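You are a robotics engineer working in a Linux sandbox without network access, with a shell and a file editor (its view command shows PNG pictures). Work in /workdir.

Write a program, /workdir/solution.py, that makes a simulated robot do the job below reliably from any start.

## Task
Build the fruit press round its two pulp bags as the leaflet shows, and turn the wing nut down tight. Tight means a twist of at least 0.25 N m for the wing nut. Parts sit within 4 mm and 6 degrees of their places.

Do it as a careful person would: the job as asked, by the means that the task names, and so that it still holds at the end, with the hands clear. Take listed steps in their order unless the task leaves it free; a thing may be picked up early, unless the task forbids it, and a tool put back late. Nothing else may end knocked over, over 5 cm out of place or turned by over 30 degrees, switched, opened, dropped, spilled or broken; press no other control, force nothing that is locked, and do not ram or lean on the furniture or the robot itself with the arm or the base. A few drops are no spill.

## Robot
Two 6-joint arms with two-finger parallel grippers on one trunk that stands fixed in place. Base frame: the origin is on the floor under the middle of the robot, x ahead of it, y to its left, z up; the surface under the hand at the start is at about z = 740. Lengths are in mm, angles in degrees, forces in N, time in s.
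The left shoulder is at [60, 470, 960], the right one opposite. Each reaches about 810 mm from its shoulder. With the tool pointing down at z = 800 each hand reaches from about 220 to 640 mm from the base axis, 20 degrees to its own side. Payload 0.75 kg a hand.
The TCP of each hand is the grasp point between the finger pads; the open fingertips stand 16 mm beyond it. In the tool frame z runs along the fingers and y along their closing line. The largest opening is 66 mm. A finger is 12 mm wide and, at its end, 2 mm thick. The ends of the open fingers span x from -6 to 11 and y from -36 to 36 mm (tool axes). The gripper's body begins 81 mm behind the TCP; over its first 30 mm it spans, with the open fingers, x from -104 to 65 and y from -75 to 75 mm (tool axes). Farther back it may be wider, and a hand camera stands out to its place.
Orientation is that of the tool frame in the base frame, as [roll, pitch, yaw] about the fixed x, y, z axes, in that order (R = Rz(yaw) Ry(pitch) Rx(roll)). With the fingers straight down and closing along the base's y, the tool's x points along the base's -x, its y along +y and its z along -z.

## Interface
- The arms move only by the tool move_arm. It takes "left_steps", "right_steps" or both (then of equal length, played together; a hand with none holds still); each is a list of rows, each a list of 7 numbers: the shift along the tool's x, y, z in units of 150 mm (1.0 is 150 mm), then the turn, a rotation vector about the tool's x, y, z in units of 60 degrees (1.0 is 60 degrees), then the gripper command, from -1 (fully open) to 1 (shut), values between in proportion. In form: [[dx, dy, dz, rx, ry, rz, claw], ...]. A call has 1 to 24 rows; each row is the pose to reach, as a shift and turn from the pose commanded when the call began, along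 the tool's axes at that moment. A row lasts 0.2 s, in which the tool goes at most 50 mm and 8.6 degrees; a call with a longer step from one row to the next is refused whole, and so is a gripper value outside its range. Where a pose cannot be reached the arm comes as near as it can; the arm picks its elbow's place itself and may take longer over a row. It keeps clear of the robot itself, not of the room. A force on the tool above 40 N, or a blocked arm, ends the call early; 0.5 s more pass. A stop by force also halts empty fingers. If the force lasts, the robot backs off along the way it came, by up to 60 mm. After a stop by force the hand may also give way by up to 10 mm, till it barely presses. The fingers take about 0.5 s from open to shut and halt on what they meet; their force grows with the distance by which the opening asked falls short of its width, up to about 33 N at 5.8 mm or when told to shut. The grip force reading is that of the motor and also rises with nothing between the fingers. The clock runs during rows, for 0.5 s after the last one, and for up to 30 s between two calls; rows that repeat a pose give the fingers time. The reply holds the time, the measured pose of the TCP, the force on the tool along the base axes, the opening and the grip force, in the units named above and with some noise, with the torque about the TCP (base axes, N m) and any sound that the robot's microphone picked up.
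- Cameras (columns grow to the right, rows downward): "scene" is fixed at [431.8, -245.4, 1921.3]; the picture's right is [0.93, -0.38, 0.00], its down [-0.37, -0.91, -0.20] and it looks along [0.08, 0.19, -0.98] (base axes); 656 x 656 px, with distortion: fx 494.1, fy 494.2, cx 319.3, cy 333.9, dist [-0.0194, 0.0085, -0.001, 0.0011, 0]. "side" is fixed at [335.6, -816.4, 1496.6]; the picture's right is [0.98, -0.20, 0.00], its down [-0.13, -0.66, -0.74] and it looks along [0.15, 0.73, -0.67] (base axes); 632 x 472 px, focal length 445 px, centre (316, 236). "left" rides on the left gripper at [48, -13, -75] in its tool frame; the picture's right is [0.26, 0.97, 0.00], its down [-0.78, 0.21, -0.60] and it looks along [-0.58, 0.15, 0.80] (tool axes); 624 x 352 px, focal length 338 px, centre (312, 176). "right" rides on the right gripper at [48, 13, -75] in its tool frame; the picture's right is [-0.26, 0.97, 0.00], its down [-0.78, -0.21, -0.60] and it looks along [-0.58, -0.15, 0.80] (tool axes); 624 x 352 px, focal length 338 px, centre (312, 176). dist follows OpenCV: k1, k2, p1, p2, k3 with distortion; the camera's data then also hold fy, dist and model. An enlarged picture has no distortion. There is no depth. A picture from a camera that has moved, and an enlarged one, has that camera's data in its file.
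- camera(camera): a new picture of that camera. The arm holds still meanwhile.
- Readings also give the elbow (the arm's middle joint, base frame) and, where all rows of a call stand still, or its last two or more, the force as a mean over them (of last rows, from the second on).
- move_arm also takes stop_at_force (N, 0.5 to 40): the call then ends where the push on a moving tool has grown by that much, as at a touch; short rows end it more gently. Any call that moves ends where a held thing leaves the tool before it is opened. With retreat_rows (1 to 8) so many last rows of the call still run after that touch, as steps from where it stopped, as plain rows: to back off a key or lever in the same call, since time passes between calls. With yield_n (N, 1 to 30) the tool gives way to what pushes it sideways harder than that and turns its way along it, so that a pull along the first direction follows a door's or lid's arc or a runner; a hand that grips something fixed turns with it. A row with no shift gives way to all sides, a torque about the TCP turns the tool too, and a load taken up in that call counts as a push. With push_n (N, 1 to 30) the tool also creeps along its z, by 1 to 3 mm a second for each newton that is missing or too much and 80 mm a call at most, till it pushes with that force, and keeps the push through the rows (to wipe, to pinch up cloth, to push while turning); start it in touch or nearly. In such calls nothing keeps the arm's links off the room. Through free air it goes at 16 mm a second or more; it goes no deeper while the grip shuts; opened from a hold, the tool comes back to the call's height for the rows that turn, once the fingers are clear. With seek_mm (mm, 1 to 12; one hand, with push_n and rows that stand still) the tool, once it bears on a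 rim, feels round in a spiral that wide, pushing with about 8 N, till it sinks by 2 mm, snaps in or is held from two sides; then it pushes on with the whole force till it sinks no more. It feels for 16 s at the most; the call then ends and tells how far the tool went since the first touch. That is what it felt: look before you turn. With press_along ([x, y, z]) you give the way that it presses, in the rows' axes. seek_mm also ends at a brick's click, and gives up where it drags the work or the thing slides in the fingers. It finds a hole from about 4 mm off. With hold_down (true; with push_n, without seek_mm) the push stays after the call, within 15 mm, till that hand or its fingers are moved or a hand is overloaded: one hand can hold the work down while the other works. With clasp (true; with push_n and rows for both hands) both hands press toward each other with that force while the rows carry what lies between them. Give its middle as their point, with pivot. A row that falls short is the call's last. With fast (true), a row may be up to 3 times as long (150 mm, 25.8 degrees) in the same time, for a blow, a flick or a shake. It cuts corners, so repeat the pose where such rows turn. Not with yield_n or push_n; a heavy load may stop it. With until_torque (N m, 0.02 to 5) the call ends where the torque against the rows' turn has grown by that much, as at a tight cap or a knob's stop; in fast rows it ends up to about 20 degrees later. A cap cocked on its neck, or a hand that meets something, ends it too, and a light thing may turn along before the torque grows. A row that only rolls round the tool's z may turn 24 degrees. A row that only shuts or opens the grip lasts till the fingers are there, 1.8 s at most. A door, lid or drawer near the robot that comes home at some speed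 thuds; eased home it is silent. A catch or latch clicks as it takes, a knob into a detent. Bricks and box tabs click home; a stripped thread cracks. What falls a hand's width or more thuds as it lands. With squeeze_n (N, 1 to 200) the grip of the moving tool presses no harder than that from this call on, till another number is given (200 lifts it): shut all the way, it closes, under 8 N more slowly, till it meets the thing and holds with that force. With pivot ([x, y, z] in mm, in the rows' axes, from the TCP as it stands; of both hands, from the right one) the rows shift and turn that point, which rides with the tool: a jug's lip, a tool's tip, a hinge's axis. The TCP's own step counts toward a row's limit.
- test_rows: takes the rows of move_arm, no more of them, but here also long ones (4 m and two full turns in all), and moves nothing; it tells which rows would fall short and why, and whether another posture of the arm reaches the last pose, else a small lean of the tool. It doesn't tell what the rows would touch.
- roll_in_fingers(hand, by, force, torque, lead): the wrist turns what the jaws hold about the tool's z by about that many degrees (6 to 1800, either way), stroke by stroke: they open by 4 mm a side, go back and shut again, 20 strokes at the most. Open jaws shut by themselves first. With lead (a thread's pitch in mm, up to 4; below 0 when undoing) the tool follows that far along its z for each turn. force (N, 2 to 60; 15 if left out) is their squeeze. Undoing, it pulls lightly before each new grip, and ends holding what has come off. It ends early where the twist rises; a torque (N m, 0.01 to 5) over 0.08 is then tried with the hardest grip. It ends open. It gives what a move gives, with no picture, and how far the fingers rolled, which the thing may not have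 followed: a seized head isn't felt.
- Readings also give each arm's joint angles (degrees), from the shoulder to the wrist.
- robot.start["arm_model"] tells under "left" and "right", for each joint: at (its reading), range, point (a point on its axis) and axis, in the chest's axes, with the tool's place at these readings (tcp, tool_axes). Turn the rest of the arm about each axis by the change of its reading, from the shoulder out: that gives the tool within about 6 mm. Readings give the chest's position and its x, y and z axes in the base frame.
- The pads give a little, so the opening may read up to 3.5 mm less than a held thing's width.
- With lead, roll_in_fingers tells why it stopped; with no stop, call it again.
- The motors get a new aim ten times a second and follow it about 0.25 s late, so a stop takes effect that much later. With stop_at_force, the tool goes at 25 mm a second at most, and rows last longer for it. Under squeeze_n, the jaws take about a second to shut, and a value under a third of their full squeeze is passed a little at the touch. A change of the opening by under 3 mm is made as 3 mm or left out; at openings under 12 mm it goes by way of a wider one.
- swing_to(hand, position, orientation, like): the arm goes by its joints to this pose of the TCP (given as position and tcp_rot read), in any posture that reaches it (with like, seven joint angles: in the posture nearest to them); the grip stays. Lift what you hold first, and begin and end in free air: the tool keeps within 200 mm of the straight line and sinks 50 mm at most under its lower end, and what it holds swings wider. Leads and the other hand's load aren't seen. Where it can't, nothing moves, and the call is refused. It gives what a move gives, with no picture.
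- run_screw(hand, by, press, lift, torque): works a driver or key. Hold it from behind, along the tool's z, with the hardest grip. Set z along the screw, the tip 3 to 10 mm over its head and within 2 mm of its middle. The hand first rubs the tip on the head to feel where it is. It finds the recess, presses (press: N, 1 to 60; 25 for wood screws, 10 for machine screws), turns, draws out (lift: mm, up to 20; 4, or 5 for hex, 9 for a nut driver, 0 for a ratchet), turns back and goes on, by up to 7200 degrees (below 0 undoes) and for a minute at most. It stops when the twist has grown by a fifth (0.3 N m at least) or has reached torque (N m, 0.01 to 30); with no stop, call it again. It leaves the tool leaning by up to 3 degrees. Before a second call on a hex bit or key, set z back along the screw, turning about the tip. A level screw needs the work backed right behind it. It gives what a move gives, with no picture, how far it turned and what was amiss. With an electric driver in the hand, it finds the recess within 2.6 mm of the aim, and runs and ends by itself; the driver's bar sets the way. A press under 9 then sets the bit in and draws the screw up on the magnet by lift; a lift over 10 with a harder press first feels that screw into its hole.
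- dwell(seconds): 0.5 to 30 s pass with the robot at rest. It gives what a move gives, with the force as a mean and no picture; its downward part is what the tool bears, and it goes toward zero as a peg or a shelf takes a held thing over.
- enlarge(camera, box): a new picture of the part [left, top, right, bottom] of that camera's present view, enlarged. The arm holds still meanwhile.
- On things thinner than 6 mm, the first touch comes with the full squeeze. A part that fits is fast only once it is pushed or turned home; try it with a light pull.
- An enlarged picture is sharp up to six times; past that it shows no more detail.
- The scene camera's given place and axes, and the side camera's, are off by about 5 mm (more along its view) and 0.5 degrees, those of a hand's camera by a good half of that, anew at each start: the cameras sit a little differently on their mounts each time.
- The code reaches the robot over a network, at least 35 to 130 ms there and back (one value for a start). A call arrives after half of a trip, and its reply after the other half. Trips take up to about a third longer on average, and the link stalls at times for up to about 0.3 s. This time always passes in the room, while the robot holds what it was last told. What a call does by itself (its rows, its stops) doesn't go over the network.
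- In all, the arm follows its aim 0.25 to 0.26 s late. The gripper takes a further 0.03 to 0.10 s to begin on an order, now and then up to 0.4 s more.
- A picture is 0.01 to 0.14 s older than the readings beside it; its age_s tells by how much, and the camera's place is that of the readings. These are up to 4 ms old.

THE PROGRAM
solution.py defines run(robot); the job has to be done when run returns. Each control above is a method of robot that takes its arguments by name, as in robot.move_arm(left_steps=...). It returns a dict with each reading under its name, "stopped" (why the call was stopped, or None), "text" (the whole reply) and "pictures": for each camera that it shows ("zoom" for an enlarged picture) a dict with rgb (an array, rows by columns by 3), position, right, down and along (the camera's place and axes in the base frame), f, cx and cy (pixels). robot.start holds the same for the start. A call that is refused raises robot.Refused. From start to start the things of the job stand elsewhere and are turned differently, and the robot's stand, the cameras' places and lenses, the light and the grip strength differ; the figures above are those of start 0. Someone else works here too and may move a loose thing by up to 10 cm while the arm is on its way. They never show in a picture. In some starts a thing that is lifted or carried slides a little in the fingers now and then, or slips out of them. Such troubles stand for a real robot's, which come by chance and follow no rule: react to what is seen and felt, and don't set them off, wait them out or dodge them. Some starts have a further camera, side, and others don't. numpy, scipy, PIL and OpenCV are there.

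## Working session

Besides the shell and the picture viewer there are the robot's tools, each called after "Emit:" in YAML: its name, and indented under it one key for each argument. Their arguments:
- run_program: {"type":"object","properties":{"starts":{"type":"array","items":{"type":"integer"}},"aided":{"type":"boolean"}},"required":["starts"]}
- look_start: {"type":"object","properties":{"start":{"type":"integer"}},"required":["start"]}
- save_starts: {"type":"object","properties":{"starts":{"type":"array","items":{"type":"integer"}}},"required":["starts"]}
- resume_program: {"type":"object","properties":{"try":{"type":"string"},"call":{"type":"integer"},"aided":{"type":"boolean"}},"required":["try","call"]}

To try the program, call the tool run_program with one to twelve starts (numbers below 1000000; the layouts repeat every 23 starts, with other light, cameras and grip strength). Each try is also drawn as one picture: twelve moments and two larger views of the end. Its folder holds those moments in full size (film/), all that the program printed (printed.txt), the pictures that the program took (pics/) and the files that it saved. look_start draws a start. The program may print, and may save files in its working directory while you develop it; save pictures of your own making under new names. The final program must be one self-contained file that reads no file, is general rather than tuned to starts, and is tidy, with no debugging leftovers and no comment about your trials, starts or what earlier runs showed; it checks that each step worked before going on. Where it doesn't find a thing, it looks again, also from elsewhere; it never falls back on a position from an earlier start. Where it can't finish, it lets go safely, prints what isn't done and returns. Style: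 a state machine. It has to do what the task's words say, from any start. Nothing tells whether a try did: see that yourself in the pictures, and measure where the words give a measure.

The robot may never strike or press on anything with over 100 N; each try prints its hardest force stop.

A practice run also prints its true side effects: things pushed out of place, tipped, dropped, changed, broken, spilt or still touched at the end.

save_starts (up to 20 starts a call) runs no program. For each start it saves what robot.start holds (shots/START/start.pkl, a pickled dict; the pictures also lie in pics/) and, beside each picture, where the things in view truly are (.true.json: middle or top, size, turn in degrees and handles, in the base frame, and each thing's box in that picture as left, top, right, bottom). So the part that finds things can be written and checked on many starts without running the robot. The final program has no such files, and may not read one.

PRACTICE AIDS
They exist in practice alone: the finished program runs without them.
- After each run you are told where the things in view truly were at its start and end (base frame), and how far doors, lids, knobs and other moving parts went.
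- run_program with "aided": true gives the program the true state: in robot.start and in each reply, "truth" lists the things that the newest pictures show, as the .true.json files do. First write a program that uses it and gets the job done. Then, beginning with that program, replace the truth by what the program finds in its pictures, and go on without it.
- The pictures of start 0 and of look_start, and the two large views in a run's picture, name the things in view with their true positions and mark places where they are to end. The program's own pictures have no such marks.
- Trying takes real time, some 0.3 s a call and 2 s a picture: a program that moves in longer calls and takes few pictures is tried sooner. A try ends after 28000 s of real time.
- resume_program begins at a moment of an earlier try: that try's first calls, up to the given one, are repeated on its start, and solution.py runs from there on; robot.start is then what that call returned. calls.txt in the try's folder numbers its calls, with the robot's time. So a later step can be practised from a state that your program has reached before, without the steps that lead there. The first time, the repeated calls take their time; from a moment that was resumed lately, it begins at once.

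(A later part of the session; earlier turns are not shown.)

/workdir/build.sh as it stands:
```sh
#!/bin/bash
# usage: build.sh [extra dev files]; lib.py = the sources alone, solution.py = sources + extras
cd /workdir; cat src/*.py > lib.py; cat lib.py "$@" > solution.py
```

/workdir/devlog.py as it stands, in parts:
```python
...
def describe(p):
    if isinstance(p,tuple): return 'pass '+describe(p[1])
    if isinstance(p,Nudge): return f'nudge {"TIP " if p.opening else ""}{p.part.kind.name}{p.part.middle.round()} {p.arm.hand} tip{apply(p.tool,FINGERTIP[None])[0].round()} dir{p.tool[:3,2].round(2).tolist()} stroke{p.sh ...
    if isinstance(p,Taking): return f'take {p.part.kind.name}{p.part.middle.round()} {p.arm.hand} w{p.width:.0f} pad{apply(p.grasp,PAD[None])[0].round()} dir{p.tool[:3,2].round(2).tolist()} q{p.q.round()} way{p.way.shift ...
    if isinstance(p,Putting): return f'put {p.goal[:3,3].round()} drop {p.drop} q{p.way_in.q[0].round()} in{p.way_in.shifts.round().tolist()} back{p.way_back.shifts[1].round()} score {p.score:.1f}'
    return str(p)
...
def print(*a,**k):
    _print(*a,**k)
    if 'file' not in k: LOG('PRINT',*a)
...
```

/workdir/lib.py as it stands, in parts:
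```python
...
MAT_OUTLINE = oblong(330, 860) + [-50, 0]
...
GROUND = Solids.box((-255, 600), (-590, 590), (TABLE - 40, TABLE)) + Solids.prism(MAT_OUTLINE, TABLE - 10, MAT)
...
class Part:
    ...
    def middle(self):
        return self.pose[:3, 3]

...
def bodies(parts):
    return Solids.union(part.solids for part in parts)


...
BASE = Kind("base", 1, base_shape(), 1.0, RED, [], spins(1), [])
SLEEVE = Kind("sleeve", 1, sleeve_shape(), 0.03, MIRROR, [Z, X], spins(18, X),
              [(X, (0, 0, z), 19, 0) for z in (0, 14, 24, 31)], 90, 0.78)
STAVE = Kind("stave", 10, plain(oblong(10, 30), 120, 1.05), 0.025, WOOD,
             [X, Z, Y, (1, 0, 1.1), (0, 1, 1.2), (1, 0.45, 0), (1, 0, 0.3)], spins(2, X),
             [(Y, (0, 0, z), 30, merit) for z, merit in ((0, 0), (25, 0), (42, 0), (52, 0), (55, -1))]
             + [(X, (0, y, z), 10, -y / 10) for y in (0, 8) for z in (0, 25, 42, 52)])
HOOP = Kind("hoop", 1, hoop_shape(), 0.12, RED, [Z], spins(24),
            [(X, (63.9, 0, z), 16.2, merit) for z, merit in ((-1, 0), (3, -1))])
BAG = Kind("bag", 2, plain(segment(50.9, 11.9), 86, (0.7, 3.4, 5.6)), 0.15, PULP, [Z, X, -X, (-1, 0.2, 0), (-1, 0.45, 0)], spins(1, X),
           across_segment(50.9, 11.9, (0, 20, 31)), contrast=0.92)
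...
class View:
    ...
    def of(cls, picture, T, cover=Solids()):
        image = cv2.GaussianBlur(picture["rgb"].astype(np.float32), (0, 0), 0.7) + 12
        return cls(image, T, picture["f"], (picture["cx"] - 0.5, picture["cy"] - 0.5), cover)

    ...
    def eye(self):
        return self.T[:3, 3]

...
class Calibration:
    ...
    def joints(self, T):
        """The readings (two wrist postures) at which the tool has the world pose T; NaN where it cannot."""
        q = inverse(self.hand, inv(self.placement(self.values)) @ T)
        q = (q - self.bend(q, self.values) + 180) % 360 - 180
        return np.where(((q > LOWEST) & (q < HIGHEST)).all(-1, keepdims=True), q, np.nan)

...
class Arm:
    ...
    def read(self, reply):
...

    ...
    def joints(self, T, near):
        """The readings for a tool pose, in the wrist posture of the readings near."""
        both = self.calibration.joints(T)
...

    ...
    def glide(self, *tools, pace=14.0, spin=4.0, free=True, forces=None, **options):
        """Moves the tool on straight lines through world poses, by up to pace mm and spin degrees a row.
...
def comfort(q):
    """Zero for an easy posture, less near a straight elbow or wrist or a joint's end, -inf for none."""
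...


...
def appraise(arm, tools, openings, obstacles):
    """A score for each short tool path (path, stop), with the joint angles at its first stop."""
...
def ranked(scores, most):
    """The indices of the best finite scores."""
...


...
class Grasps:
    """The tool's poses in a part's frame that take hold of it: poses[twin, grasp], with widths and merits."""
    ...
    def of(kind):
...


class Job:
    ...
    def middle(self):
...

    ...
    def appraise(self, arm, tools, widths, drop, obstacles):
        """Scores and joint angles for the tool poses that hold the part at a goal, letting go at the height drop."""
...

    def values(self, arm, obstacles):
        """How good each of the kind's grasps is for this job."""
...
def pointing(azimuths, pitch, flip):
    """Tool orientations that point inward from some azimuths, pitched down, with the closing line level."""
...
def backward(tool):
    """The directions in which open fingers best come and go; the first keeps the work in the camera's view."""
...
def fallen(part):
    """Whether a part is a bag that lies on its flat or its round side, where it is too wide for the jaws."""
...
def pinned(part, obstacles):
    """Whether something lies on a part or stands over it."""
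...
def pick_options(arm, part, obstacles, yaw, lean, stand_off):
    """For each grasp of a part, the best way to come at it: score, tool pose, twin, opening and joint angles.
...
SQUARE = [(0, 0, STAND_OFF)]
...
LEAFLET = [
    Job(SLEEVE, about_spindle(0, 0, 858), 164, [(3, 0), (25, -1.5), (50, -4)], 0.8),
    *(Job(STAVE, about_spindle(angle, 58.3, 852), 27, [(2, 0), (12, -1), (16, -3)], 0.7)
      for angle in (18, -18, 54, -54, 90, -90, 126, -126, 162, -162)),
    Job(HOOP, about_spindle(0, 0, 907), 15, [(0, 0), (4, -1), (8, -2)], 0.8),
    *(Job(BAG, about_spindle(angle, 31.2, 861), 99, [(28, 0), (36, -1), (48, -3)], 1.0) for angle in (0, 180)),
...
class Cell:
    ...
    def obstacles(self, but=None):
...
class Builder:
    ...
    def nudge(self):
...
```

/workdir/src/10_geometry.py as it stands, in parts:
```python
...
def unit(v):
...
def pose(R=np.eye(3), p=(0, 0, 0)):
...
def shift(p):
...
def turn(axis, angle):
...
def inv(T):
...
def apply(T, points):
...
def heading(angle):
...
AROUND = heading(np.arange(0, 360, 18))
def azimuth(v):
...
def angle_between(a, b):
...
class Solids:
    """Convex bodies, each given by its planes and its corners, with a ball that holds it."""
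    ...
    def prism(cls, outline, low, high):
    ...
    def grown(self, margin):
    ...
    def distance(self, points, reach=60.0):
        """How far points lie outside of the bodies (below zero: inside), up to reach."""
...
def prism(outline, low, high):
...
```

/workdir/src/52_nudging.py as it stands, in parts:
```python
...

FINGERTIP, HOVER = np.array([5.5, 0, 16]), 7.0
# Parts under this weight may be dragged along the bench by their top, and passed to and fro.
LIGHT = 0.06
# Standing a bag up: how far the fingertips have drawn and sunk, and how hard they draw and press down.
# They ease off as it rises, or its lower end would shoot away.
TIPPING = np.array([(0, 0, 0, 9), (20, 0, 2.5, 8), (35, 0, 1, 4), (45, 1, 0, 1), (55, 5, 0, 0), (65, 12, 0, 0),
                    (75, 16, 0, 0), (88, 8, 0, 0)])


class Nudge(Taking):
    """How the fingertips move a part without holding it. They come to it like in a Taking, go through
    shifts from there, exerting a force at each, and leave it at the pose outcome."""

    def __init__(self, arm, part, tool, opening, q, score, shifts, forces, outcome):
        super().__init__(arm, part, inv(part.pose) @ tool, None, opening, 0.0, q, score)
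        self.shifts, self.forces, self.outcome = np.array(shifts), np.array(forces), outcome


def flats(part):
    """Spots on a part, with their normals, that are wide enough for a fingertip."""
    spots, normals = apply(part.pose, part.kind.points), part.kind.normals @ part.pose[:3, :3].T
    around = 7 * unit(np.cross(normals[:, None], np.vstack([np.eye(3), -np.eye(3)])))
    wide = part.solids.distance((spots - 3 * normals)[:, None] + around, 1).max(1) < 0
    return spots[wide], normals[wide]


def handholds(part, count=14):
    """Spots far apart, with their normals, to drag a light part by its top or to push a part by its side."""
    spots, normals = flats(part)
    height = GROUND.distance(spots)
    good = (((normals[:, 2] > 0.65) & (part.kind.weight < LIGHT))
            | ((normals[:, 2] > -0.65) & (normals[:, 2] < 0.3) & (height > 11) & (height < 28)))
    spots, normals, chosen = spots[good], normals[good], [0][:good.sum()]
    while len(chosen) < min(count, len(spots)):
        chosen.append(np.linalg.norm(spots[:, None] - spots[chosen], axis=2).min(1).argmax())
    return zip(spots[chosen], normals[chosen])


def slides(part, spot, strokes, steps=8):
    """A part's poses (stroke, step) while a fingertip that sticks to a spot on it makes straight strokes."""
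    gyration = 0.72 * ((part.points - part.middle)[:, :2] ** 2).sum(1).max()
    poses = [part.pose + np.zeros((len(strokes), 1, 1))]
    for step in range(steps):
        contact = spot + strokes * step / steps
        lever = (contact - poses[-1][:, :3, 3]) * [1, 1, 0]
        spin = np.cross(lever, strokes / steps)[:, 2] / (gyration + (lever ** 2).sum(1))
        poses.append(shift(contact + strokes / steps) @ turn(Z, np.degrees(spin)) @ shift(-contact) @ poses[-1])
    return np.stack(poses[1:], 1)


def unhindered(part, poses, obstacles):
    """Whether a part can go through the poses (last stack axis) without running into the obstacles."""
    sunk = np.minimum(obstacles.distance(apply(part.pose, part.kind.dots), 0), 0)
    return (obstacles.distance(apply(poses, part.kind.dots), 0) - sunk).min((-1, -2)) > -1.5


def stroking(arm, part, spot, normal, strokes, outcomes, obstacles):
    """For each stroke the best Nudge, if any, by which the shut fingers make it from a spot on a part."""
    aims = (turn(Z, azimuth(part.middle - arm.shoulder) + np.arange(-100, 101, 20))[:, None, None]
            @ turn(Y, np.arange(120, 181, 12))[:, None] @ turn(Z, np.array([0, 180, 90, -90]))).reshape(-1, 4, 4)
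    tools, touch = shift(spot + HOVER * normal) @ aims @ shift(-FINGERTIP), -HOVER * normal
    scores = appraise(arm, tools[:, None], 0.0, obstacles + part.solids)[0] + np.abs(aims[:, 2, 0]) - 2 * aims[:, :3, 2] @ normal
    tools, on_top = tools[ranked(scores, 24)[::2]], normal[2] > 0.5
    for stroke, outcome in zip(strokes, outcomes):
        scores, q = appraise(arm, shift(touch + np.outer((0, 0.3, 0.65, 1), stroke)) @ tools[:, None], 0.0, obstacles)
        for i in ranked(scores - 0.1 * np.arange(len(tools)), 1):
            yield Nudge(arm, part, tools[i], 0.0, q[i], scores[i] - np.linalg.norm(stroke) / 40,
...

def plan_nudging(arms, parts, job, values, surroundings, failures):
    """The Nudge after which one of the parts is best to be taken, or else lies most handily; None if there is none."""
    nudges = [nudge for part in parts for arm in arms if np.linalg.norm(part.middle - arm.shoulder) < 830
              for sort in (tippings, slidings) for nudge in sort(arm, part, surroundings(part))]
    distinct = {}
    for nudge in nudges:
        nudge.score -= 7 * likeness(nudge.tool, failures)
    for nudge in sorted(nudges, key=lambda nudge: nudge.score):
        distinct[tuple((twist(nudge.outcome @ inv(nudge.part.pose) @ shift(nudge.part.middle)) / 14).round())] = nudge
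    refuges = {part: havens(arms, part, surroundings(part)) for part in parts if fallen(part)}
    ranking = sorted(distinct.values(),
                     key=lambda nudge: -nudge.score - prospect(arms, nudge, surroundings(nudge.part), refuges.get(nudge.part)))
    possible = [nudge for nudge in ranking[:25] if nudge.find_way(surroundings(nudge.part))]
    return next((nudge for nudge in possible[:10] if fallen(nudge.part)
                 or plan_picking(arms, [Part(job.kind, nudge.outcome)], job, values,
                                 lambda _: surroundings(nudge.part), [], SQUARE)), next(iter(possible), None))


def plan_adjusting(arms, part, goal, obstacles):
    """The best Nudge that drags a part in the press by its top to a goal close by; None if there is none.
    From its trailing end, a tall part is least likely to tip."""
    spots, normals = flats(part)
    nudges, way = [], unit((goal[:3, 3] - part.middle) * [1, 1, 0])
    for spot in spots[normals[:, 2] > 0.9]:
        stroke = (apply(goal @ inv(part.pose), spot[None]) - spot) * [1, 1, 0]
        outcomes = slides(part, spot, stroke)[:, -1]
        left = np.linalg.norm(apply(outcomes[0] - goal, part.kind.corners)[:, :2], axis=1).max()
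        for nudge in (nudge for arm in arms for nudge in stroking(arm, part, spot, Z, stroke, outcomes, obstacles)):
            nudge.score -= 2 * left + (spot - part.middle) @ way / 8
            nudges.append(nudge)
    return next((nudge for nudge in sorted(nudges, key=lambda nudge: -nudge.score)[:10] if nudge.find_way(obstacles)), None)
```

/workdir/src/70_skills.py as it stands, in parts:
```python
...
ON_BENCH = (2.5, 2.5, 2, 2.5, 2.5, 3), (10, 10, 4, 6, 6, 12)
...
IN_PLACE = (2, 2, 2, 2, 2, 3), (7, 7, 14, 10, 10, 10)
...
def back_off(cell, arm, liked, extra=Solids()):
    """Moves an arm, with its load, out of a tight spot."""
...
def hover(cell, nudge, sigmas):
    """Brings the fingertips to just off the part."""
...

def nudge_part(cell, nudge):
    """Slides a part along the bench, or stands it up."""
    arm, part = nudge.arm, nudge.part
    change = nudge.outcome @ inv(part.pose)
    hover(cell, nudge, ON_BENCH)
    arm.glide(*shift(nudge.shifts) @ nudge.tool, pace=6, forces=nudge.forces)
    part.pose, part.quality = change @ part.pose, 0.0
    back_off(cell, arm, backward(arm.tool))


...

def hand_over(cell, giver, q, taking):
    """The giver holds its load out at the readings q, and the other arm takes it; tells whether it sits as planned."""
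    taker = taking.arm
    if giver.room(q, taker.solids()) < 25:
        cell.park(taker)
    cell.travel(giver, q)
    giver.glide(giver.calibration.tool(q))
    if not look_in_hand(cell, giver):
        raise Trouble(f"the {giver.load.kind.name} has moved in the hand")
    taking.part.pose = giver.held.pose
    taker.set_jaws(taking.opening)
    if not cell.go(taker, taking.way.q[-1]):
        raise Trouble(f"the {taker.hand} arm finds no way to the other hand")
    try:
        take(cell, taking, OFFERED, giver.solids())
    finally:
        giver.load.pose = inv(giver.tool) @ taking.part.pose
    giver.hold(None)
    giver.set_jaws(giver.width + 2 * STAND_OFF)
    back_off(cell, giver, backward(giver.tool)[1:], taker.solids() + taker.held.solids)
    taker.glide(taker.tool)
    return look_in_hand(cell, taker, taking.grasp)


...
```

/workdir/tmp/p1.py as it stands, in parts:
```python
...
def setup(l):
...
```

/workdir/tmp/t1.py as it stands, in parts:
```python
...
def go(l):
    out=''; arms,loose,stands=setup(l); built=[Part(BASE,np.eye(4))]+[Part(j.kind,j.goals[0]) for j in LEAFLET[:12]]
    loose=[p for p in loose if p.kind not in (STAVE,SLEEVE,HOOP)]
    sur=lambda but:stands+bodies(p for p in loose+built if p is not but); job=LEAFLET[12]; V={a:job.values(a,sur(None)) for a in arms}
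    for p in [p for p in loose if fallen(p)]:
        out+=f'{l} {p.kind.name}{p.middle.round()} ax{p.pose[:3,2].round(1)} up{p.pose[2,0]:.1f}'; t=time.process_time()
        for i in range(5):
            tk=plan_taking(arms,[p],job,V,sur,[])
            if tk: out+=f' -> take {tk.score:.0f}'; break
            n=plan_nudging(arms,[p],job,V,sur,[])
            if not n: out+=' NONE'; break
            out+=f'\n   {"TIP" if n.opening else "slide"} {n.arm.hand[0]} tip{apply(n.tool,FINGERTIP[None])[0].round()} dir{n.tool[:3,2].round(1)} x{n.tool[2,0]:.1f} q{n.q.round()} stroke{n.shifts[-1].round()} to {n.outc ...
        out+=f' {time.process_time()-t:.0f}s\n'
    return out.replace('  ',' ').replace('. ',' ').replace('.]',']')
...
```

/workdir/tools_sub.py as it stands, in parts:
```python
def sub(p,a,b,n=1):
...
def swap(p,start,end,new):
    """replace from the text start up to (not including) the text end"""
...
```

View /workdir/tmp/a.png

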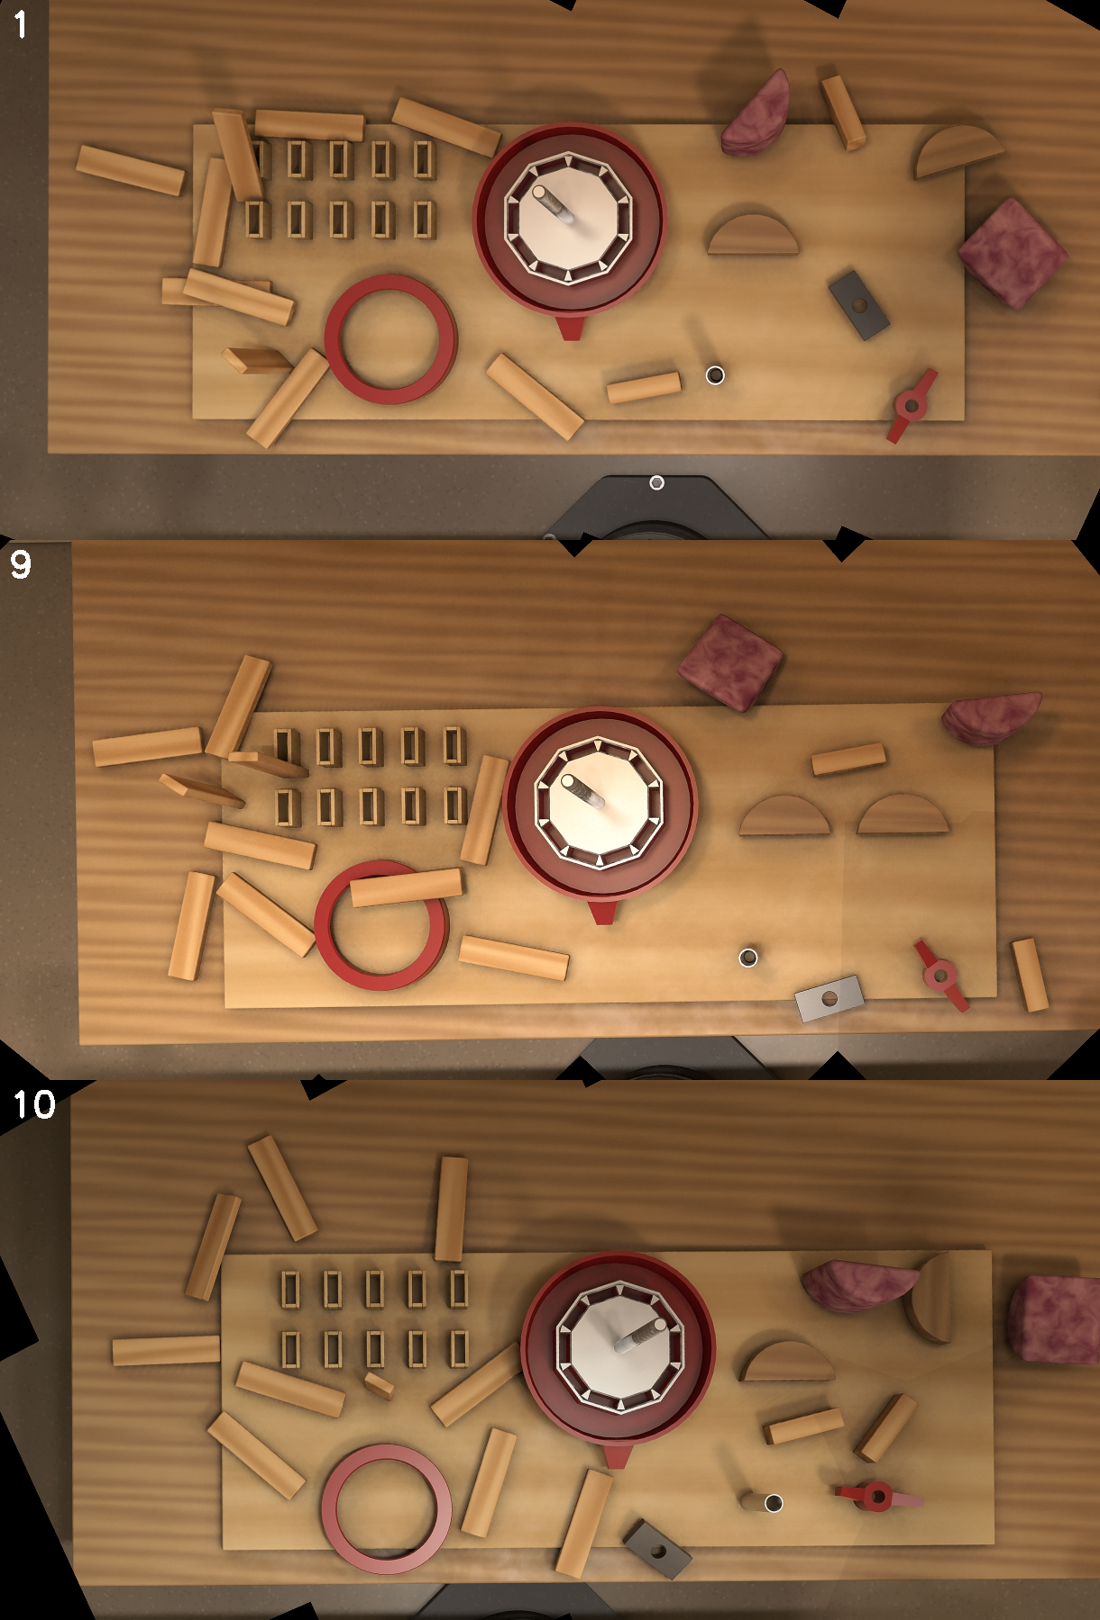

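```bash
cd /workdir && cat tools_sub.py && cat > tmp/ed.py <<'EOF'
from tools_sub import *
import re
s=open('src/52_nudging.py').read()
a=s.index('FINGERTIP, HOVER'); b=s.index('def flats')
s=s[:a]+'''FINGERTIP, HOVER = np.array([5.5, 0, 16]), 7.0
# Parts under this weight may be dragged along the bench by their top, and passed to and fro.
LIGHT = 0.06
# Standing a bag up: how far the fingertips have drawn and sunk, and how hard they draw and press down.
TIPPING = np.array([(0, 2, 0, 8), (7, 2, 2, 8), (28, 2, 2, 8), (35, 2, 0, 8), (70, 2, 0, 8), (84, -8, 0, 0)])
MAT_COLUMN = Solids.prism(MAT_OUTLINE, 0, 2000)


class Nudge(Taking):
    """How the fingertips move a part without holding it. They come to it like in a Taking, go on by the
    shift touch, make a level stroke, and leave it at the pose outcome."""

    def __init__(self, arm, part, tool, opening, q, score, touch, stroke, outcome):
        super().__init__(arm, part, inv(part.pose) @ tool, None, opening, 0.0, q, score)
        self.touch, self.stroke, self.outcome = touch, stroke, outcome
        self.tips = outcome[2, :3] @ part.pose[2, :3] < 0.7


'''+s[b:]
a=s.index('def handholds'); b=s.index('def plan_nudging')
s=s[:a]+'''def handholds(part, count=14):
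    """Spots far apart, with their normals, to drag a part by its top or to push it by its side."""
    if fallen(part):
        axis = part.pose[:3, 2]
        return [(part.middle + 19.5 * Z, Z), (part.middle + 43 * axis, axis), (part.middle - 43 * axis, -axis)]
    spots, normals = flats(part)
    height = GROUND.distance(spots)
    good = (((normals[:, 2] > 0.65) & (part.kind.weight < LIGHT))
            | ((normals[:, 2] > -0.65) & (normals[:, 2] < 0.3) & (height > 11) & (height < 28)))
    spots, normals, chosen = spots[good], normals[good], [0][:good.sum()]
    while len(chosen) < min(count, len(spots)):
        chosen.append(np.linalg.norm(spots[:, None] - spots[chosen], axis=2).min(1).argmax())
    return zip(spots[chosen], normals[chosen])


def slides(part, spot, strokes, swerving, steps=8):
    """A part's poses (stroke, step) while a fingertip that sticks to a spot on it makes straight strokes."""
    gyration = 0.72 * ((part.points - part.middle)[:, :2] ** 2).sum(1).max()
    poses = [part.pose + np.zeros((len(strokes), 1, 1))]
    for step in range(steps):
        contact = spot + strokes * step / steps
        lever = (contact - poses[-1][:, :3, 3]) * [1, 1, 0]
        spin = swerving * np.cross(lever, strokes / steps)[:, 2] / (gyration + (lever ** 2).sum(1))
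        poses.append(shift(contact + strokes / steps) @ turn(Z, np.degrees(spin)) @ shift(-contact) @ poses[-1])
    return np.stack(poses[1:], 1)


def unhindered(part, poses, obstacles):
    """Whether a part can go through the poses (last stack axis) without running into the obstacles."""
    sunk = np.minimum(obstacles.distance(apply(part.pose, part.kind.dots), 0), 0)
    return (obstacles.distance(apply(poses, part.kind.dots), 0) - sunk).min((-1, -2)) > -1.5


def stroking(arm, part, spot, normal, strokes, outcomes, obstacles):
    """For each stroke the best Nudge, if any, by which the fingers make it from a spot on a part.
    They are shut, or else spread across a fallen bag, which would roll or swerve under one fingertip."""
    if fallen(part):
        opening, rolls = 36.0, np.array([0, 180])
        azimuths = azimuth(part.pose[:, 2]) + np.add.outer((0, 180), (0, 22, -22) if normal[2] > 0.5 else [0]).ravel()
    else:
        opening, rolls = 0.0, np.array([0, 180, 90, -90])
        azimuths = azimuth(part.middle - arm.shoulder) + np.arange(-100, 101, 20)
    aims = (turn(Z, azimuths)[:, None, None] @ turn(Y, np.arange(120, 181, 12))[:, None] @ turn(Z, rolls)).reshape(-1, 4, 4)
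    touch = -(HOVER + opening / 6) * normal
    tools = shift(spot - touch) @ aims @ shift(-FINGERTIP)
    scores = appraise(arm, tools[:, None], opening, obstacles + part.solids)[0]
    tools = tools[ranked(scores + np.abs(aims[:, 2, 0]) - 2 * aims[:, :3, 2] @ normal, 24)[::1 if opening else 2]]
    for stroke, outcome in zip(strokes, outcomes):
        scores, q = appraise(arm, shift(touch + np.outer((0, 0.3, 0.65, 1), stroke)) @ tools[:, None], opening, obstacles)
        for i in ranked(scores - 0.1 * np.arange(len(tools)), 1):
            yield Nudge(arm, part, tools[i], opening, q[i], scores[i] - np.linalg.norm(stroke) / 40, touch, stroke, outcome)


def slidings(arm, part, obstacles):
    """The Nudges by which an arm can slide a part along the bench."""
    for spot, normal in handholds(part):
        on_top = normal[2] > 0.5
        ways = AROUND if on_top else heading(azimuth(-normal) + np.array([0, 18, -18, 33, -33][:5 - 2 * fallen(part)]))
        strokes = np.vstack([length * ways for length in (30, 55, 85, 120)])
        poses = slides(part, spot, strokes, not on_top and not fallen(part))
        free = unhindered(part, poses, obstacles + GROUND) & (poses[:, -1, 0, 3] > -200) & (np.abs(poses[:, -1, 1, 3]) < 540)
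        yield from stroking(arm, part, spot, normal, strokes[free], poses[free, -1], obstacles)


def tippings(arm, part, obstacles):
    """The Nudges that stand a fallen bag on an end: two fingertips press on it near that end and draw it over.
    It has to come to stand clear of the mat's edge."""
    pitches, flips = np.array(list(itertools.product((58, 52, 64, 46), (0, 180)))).T
    for way in np.outer((1, -1), part.pose[:3, 2])[:2 * fallen(part)]:
        ahead, up, touch = unit(way * [1, 1, 0]), unit(Z - way[2] * way), -10 * Z
        hinge, spot = part.middle + 40 * way - 19.5 * up, part.middle + 22 * way + 19.5 * up
        poses = shift(hinge) @ turn(np.cross(Z, ahead), np.linspace(0, angle_between(way, -Z), 7)) @ shift(-hinge) @ part.pose
        outside = MAT_COLUMN.distance(apply(poses[-1], part.kind.corners))
        clear = max(outside.min(), -outside.max())
        if clear > 2 and unhindered(part, shift(4 * Z) @ poses[1:], obstacles.grown(3)):
            tools = shift(spot - touch) @ pointing(azimuth(ahead), pitches, flips) @ shift(-FINGERTIP)
            scores, q = appraise(arm, shift(touch + TIPPING[[0, 3, 4, 5], :2] @ [ahead, -Z]) @ tools[:, None], 24.0, obstacles)
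            scores = scores - np.abs(pitches - 57) / 10 + min(clear - 25, 0) / 4
            for i in ranked(scores, 2):
                yield Nudge(arm, part, tools[i], 24.0, q[i], scores[i], touch, TIPPING[-1, 0] * ahead, poses[-1])


def prospect(nudge, obstacles):
    """How handily a part will lie after a Nudge. A fallen bag should be easy to stand up even if it goes astray."""
    arm, moved = nudge.arm, Part(nudge.part.kind, nudge.outcome)
    if fallen(moved):
        return np.mean([max((tip.score for tip in tippings(arm, Part(BAG, shift(astray) @ moved.pose), obstacles)), default=-20)
                        for astray in (0 * Z, *(15 * heading(np.arange(0, 360, 90))))]) - 15
    ease = np.sort(pick_options(arm, moved, obstacles, *SQUARE[0])[0] + Grasps.of(moved.kind).merits)[-40:].clip(-12).mean()
    return (ease + obstacles.distance(moved.points, 40).mean() / 4 - 10 * pinned(moved, obstacles)
            - max(np.linalg.norm(moved.middle - arm.shoulder) - 600, 0) / 8)


'''+s[b:]
a=s.index('    refuges = {'); b=s.index('    possible = [')
s=s[:a]+'''    ranking = sorted(distinct.values(), key=lambda nudge: -nudge.score - prospect(nudge, surroundings(nudge.part)) - 50 * nudge.tips)
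'''+s[b:]
s=s.replace('outcomes = slides(part, spot, stroke)[:, -1]','outcomes = shift(stroke) @ part.pose')
open('src/52_nudging.py','w').write(s)

s=open('src/70_skills.py').read()
a=s.index('def nudge_part'); b=s.index('def hand_over')
s=s[:a]+'''def drag(nudge, stroke, tolerance):
    """Touches the part and makes a stroke, aiming farther and farther till the fingertips have got there."""
    arm, force = nudge.arm, -5 * Z * (unit(nudge.touch)[2] < -0.5)
    arm.glide(shift(nudge.touch) @ nudge.tool, pace=6, forces=force)
    aim = there = shift(stroke) @ arm.tool
    for _ in range(10):
        arm.glide(aim, pace=6 if aim is there else 50, forces=force)
        miss = arm.miss(there, FINGERTIP) * [1, 1, 0]
        if np.linalg.norm(miss) < tolerance:
            break
        aim = shift(-miss.clip(-10, 10)) @ aim
    arm.glide(arm.tool, forces=force)
    arm.glide(arm.tool, shift(-nudge.touch) @ arm.tool, forces=0 * Z)


def nudge_part(cell, nudge):
    """Slides a part along the bench, or stands it up."""
    arm, part = nudge.arm, nudge.part
    change, axes = nudge.outcome @ inv(part.pose), [unit(nudge.stroke), -Z]
    hover(cell, nudge, ON_BENCH)
    if nudge.tips:
        arm.glide(*shift(nudge.touch + TIPPING[:, :2] @ axes) @ nudge.tool, pace=7.5, forces=TIPPING[:, 2:] @ axes)
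    else:
        drag(nudge, nudge.stroke, 6.0)
    part.pose, part.quality = change @ part.pose, 0.0
    back_off(cell, arm, backward(arm.tool))


def adjust(cell, nudge, goal):
    """Drags a part in the press to its goal."""
    hover(cell, nudge, IN_PLACE)
    tip = apply(nudge.tool, FINGERTIP[None])
    drag(nudge, (apply(goal @ inv(nudge.part.pose), tip) - tip)[0] * [1, 1, 0], 0.8)
    back_off(cell, nudge.arm, backward(nudge.arm.tool))


'''+s[b:]
open('src/70_skills.py','w').write(s)
EOF
PYTHONPATH=. python tmp/ed.py && sed -i 's/{"TIP " if p.opening else ""}/{"TIP " if p.tips else "top " if p.touch[2]<-3 else "side "}/; s/stroke{p.shifts\[-1\].round()}/stroke{p.stroke.round()}/' devlog.py && sed -i 's/{"TIP" if n.opening else "slide"}/{"TIP" if n.tips else "top" if n.touch[2]<-3 else "side"}/; s/n.shifts\[-1\]/n.stroke/' tmp/t1.py && grep -n "shifts\|forces" tmp/p1.py mock.py; ./build.sh && ./py tmp/t1.py 9 10 1 4 7 16 19; grep -n "def distance" -A14 src/10_geometry.py
```

```text
def sub(p,a,b,n=1):
    p=p if '/' in p or p.endswith('.py') else __import__('glob').glob(f'/workdir/src/{p}*.py')[0]
    s=open(p).read(); assert s.count(a)>=1,(p,a); open(p,'w').write(s.replace(a,b) if n==0 else s.replace(a,b,n))
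def swap(p,start,end,new):
    """replace from the text start up to (not including) the text end"""
    p=p if '/' in p or p.endswith('.py') else __import__('glob').glob(f'/workdir/src/{p}*.py')[0]
    s=open(p).read(); i=s.index(start); j=s.index(end,i+1) if end else len(s); open(p,'w').write(s[:i]+new+s[j:])
9 bag[ 152 -135 762] ax[ 0.5 0.8 -0 ] up-0.9
  side r tip[ 122 -182 763] dir[ 0.3 0.5 -0.8] x-0.6 q[ 20 57 59 32 40 -60] stroke[ 8 29 0] to [ 159 -106 762] ax[ 0.5 0.8 -0 ] sc 2.8 NONE 1s
10 bag[ 31 -494 761] ax[ 0.1 1 -0.1] up-1.0
  top r tip[ 31 -494 794] dir[ 0.1 -0.4 -0.9] x-0.4 q[ 4 37 90 -30 51 94] stroke[-32 -44  0] to [ -1 -538 761] ax[ 0.1 1 -0.1] sc 3.4
  TIP r tip[  1 -515 789] dir[-0 -0.5 -0.8] x-0.5 q[ 5 39 90 -36 62 119] stroke[ 6 84 -0] to [  3 -481 778] ax[ 0 0 -1] sc 4.7 -> take 13 3s
1 bag[ -30 -477 762] ax[ 0.7 -0.7 0.1] up-1.0
  top r tip[ -30 -477 795] dir[ 0.3 -0.3 -0.9] x-0.4 q[ 11 32 100 -34 39 79] stroke[ -0 -55  0] to [ -30 -532 762] ax[ 0.7 -0.7 0.1] sc 3.4
  TIP r tip[ -47 -516 790] dir[ 0.4 -0.4 -0.8] x-0.5 q[ 9 29 110 -55 32 98] stroke[-61 58 -0] to [ -71 -492 779] ax[ 0 -0 1] sc 1.1 -> take 5 2s
4 bag[ 174 -315 763] ax[-1 -0.2 -0.1] up1.0
  top r tip[ 174 -315 795] dir[ 0.7 0.4 -0.5] x-0.9 q[ 4 48 90 -55 -31 49] stroke[ 52 -17  0] to [ 227 -332 763] ax[-1 -0.2 -0.1] sc 3.1
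  TIP r tip[ 204 -336 791] dir[ 0.4 0.1 -0.9] x-0.4 q[ 9 59 48 7 44 4] stroke[-83 -13 -0] to [ 169 -341 781] ax[-0 -0 -1] sc 3.2 -> take 2 6s
7 bag[ 174 -351 762] ax[-1 -0.3 -0.1] up1.0
  top r tip[ 174 -351 795] dir[ 0.6 -0.1 -0.8] x-0.6 q[ 11 50 69 -19 29 38] stroke[ 44 -32  0] to [ 218 -383 762] ax[-1 -0.3 -0.1] sc 2.6
  TIP r tip[ 196 -389 790] dir[ 0.5 0.1 -0.8] x-0.5 q[ 2 56 58 16 37 -18] stroke[-81 -23 -0] to [ 162 -399 780] ax[-0 -0 -1] sc 3.6 -> take 5 7s
16 bag[ 165 -271 761] ax[0.7 0.7 0.1] up-1.0
  top r tip[ 165 -271 794] dir[ 0.6 0.6 -0.5] x-0.9 q[  4  54  76 100  37 -120] stroke[ 52 -17  0] to [ 218 -288 761] ax[0.7 0.7 0.1] sc 1.6
  TIP r tip[ 201 -305 789] dir[ 0.4 0.4 -0.8] x0.6 q[ 3 62 48 40 47 118] stroke[-59 -60 -0] to [ 177 -329 778] ax[0 0 1] sc -0.3 -> take 6 3s
19 bag[ 168 -341 769] ax[-0.8 -0.6 0.1] up1.0
  side r tip[ 123 -374 773] dir[ 0.7 0.5 -0.5] x-0.9 q[ -6  47  95 118  38 -138] stroke[52 17 0] to [ 220 -324 769] ax[-0.8 -0.6 0.1] sc 3.3
  TIP r tip[ 204 -337 800] dir[ 0.5 0.4 -0.8] x0.6 q[ 1 55 59 41 38 124] stroke[-68 -49  0] to [ 171 -360 792] ax[-0 -0 -1] sc 4.2 -> take 7 4s
163:    def distance(self, points, reach=60.0):
164-        """How far points lie outside of the bodies (below zero: inside), up to reach."""
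165-        return self.gap(points, 0.0, reach)
166-
167-    def gap(self, points, radii, most):
168-        """How far balls about the points are from the bodies, up to most."""
169-        result = np.broadcast_to(radii + most, points.shape[:-1]).astype(np.float32).ravel()
170-        columns = np.ones((4, len(result)), np.float32)
171-        columns[:3] = points.reshape(-1, 3).T
172-        apart = np.maximum(columns[:3].min(1, initial=1e6) - self.balls[:, :3],
173-                           self.balls[:, :3] - columns[:3].max(1, initial=-1e6))
174-        near = np.linalg.norm(np.maximum(apart, 0), axis=1) < self.balls[:, 3] + np.max(radii) + most
175-        for planes, sides in zip(self.planes[near].astype(np.float32), self.sides[near]):
176-            np.minimum(result, (planes[:sides] @ columns).max(0), out=result)
177-        return result.reshape(points.shape[:-1]) - radii
```

```bash
cd /workdir && cat > tmp/t2.py <<'EOF'
import sys; sys.path.insert(0,'/workdir/tmp')
from p4 import *
l=9
arms,loose,stands=setup(l); built=[Part(BASE,np.eye(4))]+[Part(j.kind,j.goals[0]) for j in LEAFLET[:12]]
loose=[p for p in loose if p.kind not in (STAVE,SLEEVE,HOOP)]
sur=lambda but:stands+bodies(p for p in loose+built if p is not but)
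p=[p for p in loose if fallen(p)][0]; a=arms[1]; print(a.shoulder,p.pose.round(2),[(o.kind.name,o.middle.round()) for o in loose])
for rot_ in (0,-20,-40):
  print('rot',rot_)
  for dx in range(120,-1,-20):
    print(dx,[round(max((t.score for t in tippings(a,Part(BAG,shift(p.middle+[dx,dy,0])@turn(Z,rot_)@shift(-p.middle)@p.pose),sur(p))),default=-99)) for dy in range(40,-201,-20)])
for n in slidings(a,p,sur(p)): print(n.touch[2].round(),n.stroke.round()[:2],round(n.score,1),round(prospect(n,sur(p)),1),end='; ')
EOF
./py tmp/t2.py
```

```text
[-461.55 -451.56  959.32] [[  -0.35   -0.77    0.54  151.96]
 [   0.2     0.5     0.84 -134.77]
 [  -0.92    0.4    -0.02  762.14]
 [   0.      0.      0.      1.  ]] [('bag', array([  83., -420.,  797.])), ('bag', array([ 152., -135.,  762.])), ('nut', array([-189., -364.,  765.])), ('plate', array([-214., -243.,  760.])), ('board', array([ -11., -195.,  764.])), ('board', array([ -10., -325.,  764.])), ('block', array([  50., -266.,  765.])), ('block', array([-191., -468.,  754.]))]
rot 0
120 [-99, -99, -99, -99, -99, -99, -99, -99, -99, -99, -99, -99, -99]
100 [-99, -99, -99, -99, -99, -99, -99, -99, -99, -99, -99, -99, -99]
80 [-99, -99, -99, -99, -99, -99, -99, -99, -99, -99, -99, -99, -99]
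60 [-99, -99, -99, -99, -99, -99, -99, -99, -99, -99, -99, -99, -99]
40 [-99, -99, -99, -99, -99, -99, -99, -99, -99, -99, -99, -99, -99]
20 [-99, -99, -99, -99, -99, -99, -99, -99, -99, -99, -99, -99, -99]
0 [-99, -99, -99, -99, -99, -99, -99, -99, -99, -99, -99, -99, -99]
rot -20
120 [-99, -99, -99, -99, -99, -99, -99, -99, -99, -99, -99, -99, -99]
100 [-99, -99, -99, -99, -99, -99, -99, -99, -99, -99, -99, -99, -99]
80 [-99, -99, -99, -99, -99, -5, -4, -99, -99, -99, -99, -99, -99]
60 [-99, -99, -99, -99, -99, -99, -99, -99, -99, -99, -99, -99, -99]
40 [-99, -99, -99, -99, -99, -99, -99, -99, -99, -99, -99, -99, -99]
20 [-99, -99, -99, -99, -99, -99, -99, -99, -99, -99, -99, -99, -99]
0 [-99, -99, -99, -99, -99, -99, -99, -99, -99, -99, -99, -99, -99]
rot -40
120 [-99, -99, -99, -99, -99, -99, -99, -99, -99, -99, -99, -99, -99]
100 [-99, -99, -99, -99, -99, -99, -99, -99, -99, -99, -99, -99, -99]
80 [-99, -99, -99, -99, -99, -99, -1, -4, -1, 0, -99, -99, -99]
60 [-99, -99, -99, -99, -99, -99, -99, -99, -99, -99, -99, -99, -99]
40 [-99, -99, -99, -99, -99, -99, -99, -99, -99, -99, -99, -99, -99]
20 [-99, -99, -99, -99, -99, -99, -99, -99, -99, -99, -99, -99, -99]
0 [-99, -99, -99, -99, -99, -99, -99, -99, -99, -99, -99, -99, -99]
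-0.0 [16. 25.] 2.4 -35.0; -0.0 [ 8. 29.] 2.8 -35.0; -0.0 [23. 19.] 1.9 -35.0; -0.0 [14. 53.] -2.1 -35.0; 
```

```bash
cd /workdir && sed -n 24,31p src/25_parts.py && cat > tmp/t2.py <<'EOF'
import sys; sys.path.insert(0,'/workdir/tmp')
from p4 import *
l=9
arms,loose,stands=setup(l); built=[Part(BASE,np.eye(4))]+[Part(j.kind,j.goals[0]) for j in LEAFLET[:12]]
loose=[p for p in loose if p.kind not in (STAVE,SLEEVE,HOOP)]
sur=lambda but:stands+bodies(p for p in loose+built if p is not but)
p=[p for p in loose if fallen(p)][0]; a=arms[1]
for pitch in (46,38,30):
 for az in (57,40,25):
  print('pitch',pitch,'az',az)
  for x in (260,230,200):
    out=[]
    for y in range(-100,-341,-30):
        T=shift([x,y,790])@shift(-22*heading(az))@pointing(az+180,pitch,np.array([0,180]))@shift(-FINGERTIP)
        q=a.calibration.joints(T); c=comfort(q); out.append(round(float(np.nan_to_num(c.max(),neginf=-99))))
    print('  ',x,out)
EOF
./py tmp/t2.py
```

```text
        self.dots = np.vstack([self.outline, self.points[::2]])
        self.rests = [self.resting(unit(up)) for up in rests]

    def resting(self, up):
        """The pose in which the part lies on the mat with that side up."""
        R = Rotation.align_vectors([Z], [up])[0].as_matrix()
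        return pose(R, (MAT - (self.corners @ up).min()) * Z)

pitch 46 az 57
   260 [-99, -99, -99, -99, -99, -99, -99, -99, -99]
   230 [-99, -99, -99, -99, -99, -99, -99, -99, -99]
   200 [-99, -99, -99, -2, -1, -1, -1, -1, -1]
pitch 46 az 40
   260 [-99, -99, -99, -99, -99, -99, -99, -99, -99]
   230 [-99, -99, -99, -2, -1, -1, -1, -1, -1]
   200 [-2, -1, -1, -1, 0, 0, 0, 0, 0]
pitch 46 az 25
   260 [-99, -99, -99, -99, -99, -2, -2, -1, -1]
   230 [-99, -99, -2, -2, -2, -2, -1, -1, -1]
   200 [-2, -2, -2, -2, -2, -3, -3, -2, -2]
pitch 38 az 57
   260 [-99, -99, -99, -99, -99, -99, -99, -99, -99]
   230 [-99, -99, -99, -99, -99, -99, -99, -99, -99]
   200 [-99, -99, -2, -1, -1, -1, -1, -1, -1]
pitch 38 az 40
   260 [-99, -99, -99, -99, -99, -99, -2, -2, -2]
   230 [-99, -99, -3, -2, -2, -1, 0, 0, 0]
   200 [-3, -3, -2, -2, -1, -1, 0, 0, 0]
pitch 38 az 25
   260 [-99, -99, -99, -5, -4, -4, -3, -3, -2]
   230 [-99, -4, -4, -99, -99, -99, -3, -3, -2]
   200 [-4, -99, -99, -99, -99, -99, -99, -3, -3]
pitch 30 az 57
   260 [-99, -99, -99, -99, -99, -99, -99, -99, -99]
   230 [-99, -99, -99, -99, -99, -99, -99, -99, -99]
   200 [-99, -99, -2, -1, -1, -1, -1, -1, -1]
pitch 30 az 40
   260 [-99, -99, -99, -99, -99, -2, -2, -2, -2]
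   230 [-99, -4, -3, -3, -2, -1, -1, 0, 0]
   200 [-4, -3, -2, -1, -1, 0, 0, 0, 0]
pitch 30 az 25
   260 [-99, -99, -99, -99, -99, -99, -4, -3, -3]
   230 [-99, -99, -99, -99, -99, -3, -3, -2, -2]
   200 [-99, -99, -99, -4, -3, -3, -2, -2, -1]
```

```bash
cd /workdir && cat > tmp/ed.py <<'EOF'
from tools_sub import *
sub('52','touch = -(HOVER + opening / 6) * normal','touch = -(HOVER + opening / 3) * normal')
sub('52','(0, 22, -22) if normal[2] > 0.5','(0, 18, -18, 36, -36) if normal[2] > 0.5')
swap('52','def tippings','def prospect','''def tippings(arm, part, obstacles):
    """The Nudges that stand a fallen bag on an end: the fingertips press on it near that end and draw it over.
    It has to come to stand clear of the mat's edge."""
    askew, pitches, rolls = np.array(list(itertools.product((0, 18, -18, 36, -36), (58, 50, 66, 44), (0, 180, 90, -90)))).T
    for way in np.outer((1, -1), part.pose[:3, 2])[:2 * fallen(part)]:
        ahead, up, touch = unit(way * [1, 1, 0]), unit(Z - way[2] * way), -11 * Z
        hinge, spot = part.middle + 40 * way - 19.5 * up, part.middle + 22 * way + 19.5 * up
        poses = shift(hinge) @ turn(np.cross(Z, ahead), np.linspace(0, angle_between(way, -Z), 7)) @ shift(-hinge) @ part.pose
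        outside = MAT_COLUMN.distance(apply(poses[-1], part.kind.corners))
        clear = max(outside.min(), -outside.max())
        if clear > 2 and unhindered(part, shift(4 * Z) @ poses[1:], obstacles.grown(3)):
            tools = shift(spot - touch) @ pointing(azimuth(ahead) + askew, pitches, rolls) @ shift(-FINGERTIP)
            scores, q = appraise(arm, shift(touch + TIPPING[[0, 4, 5], :2] @ [ahead, -Z]) @ tools[:, None], 0.0, obstacles)
            scores = scores - np.abs(pitches - 57) / 10 - np.abs(askew) / 12 - (rolls % 180 == 0) + min(clear - 25, 0) / 4
            for i in ranked(scores, 6)[::2]:
                yield Nudge(arm, part, tools[i], 0.0, q[i], scores[i], touch, TIPPING[-1, 0] * ahead, poses[-1])


''')
swap('52','    if fallen(moved):\n        return np.mean','    ease = np.sort','''    if fallen(moved):
        level = shift(moved.middle) @ turn(Z, azimuth(moved.pose[:, 2])) @ turn(Y, 90)
        return np.mean([max((tip.score for tip in tippings(arm, Part(BAG, shift(astray) @ level), obstacles)), default=-15)
                        for astray in (0 * Z, *(12 * heading(np.arange(0, 360, 90))))]) - 15
''')
EOF
PYTHONPATH=. python tmp/ed.py && ./build.sh && ./py tmp/t1.py 9 10 1 4 7 16 19
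```

```text
9 bag[ 152 -135 762] ax[ 0.5 0.8 -0 ] up-0.9
  top r tip[ 152 -135 801] dir[ 0.5 0.2 -0.8] x-0.6 q[ 29 59 52 -11 34 13] stroke[ 50 -69  0] to [ 202 -204 762] ax[ 0.5 0.8 -0 ] sc 0.2
  TIP r tip[ 190 -222 793] dir[ 0.5 0.2 -0.8] x0.0 q[19 61 47 -1 41 87] stroke[-45 -71  0] to [ 170 -254 783] ax[0 0 1] sc -5.0 -> take 8 4s
10 bag[ 31 -494 761] ax[ 0.1 1 -0.1] up-1.0
  top r tip[ 31 -494 800] dir[ 0.2 -0.3 -0.9] x-0.4 q[ 3 34 96 -32 42 83] stroke[-32 -44  0] to [ -1 -538 761] ax[ 0.1 1 -0.1] sc 3.4
  TIP r tip[  1 -515 790] dir[-0 -0.5 -0.8] x0.0 q[ 6 41 88 -36 63 29] stroke[ 6 84 -0] to [  3 -481 778] ax[ 0 0 -1] sc 4.7 -> take 13 4s
1 bag[ -30 -477 762] ax[ 0.7 -0.7 0.1] up-1.0
  TIP r tip[ -15 -491 795] dir[-0.1 0.4 -0.9] x0.0 q[ -8 46 74 23 72 152] stroke[ 61 -58  0] to [ 14 -519 787] ax[ 0 -0 -1] sc -3.2 -> take 5 2s
4 bag[ 174 -315 763] ax[-1 -0.2 -0.1] up1.0
  side r tip[ 113 -325 760] dir[ 0.4 0.1 -0.9] x-0.4 q[12 47 76 5 31 8] stroke[54 -9 -0] to [ 229 -324 763] ax[-1 -0.2 -0.1] sc 2.9
  TIP r tip[ 206 -327 792] dir[ 0.5 0.2 -0.8] x0.0 q[  6  55  58 -156 -43  64] stroke[-83 -13 -0] to [ 171 -333 781] ax[-0 -0 -1] sc 3.0 -> take 2 8s
7 bag[ 174 -351 762] ax[-1 -0.3 -0.1] up1.0
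  top r tip[ 174 -351 801] dir[ 0.7 -0.3 -0.7] x0.7 q[ 16 51 76 -65 30 -83] stroke[55 0 0] to [ 229 -351 762] ax[-1 -0.3 -0.1] sc 2.1
  TIP r tip[ 206 -357 791] dir[ 0.5 0.1 -0.8] x0.0 q[ 4 58 53 14 39 76] stroke[-81 -23 -0] to [ 173 -367 780] ax[-0 -0 -1] sc 3.6 -> take 2 8s
16 bag[ 165 -271 761] ax[0.7 0.7 0.1] up-1.0
  top r tip[ 165 -271 800] dir[ 0.6 0.6 -0.5] x-0.9 q[  4  54  76 100  37 -120] stroke[55 0 0] to [ 220 -271 761] ax[0.7 0.7 0.1] sc 1.5
  TIP r tip[ 204 -288 790] dir[ 0.5 0.5 -0.8] x0.0 q[  5  62  49 -138 -40  28] stroke[-59 -60 -0] to [ 180 -312 778] ax[0 0 1] sc 0.1 -> take 4 7s
19 bag[ 168 -341 769] ax[-0.8 -0.6 0.1] up1.0
  top r tip[ 168 -341 808] dir[ 0.4 0.1 -0.9] x-0.4 q[ 6 53 58 13 47 -14] stroke[ -0 -120  0] to [ 168 -461 769] ax[-0.8 -0.6 0.1] sc 1.8
  TIP r tip[ 151 -473 801] dir[ 0.3 0.2 -0.9] x0.0 q[-11 52 60 29 54 34] stroke[-68 -49  0] to [ 119 -497 792] ax[-0 -0 -1] sc 1.8 -> take 13 6s
```

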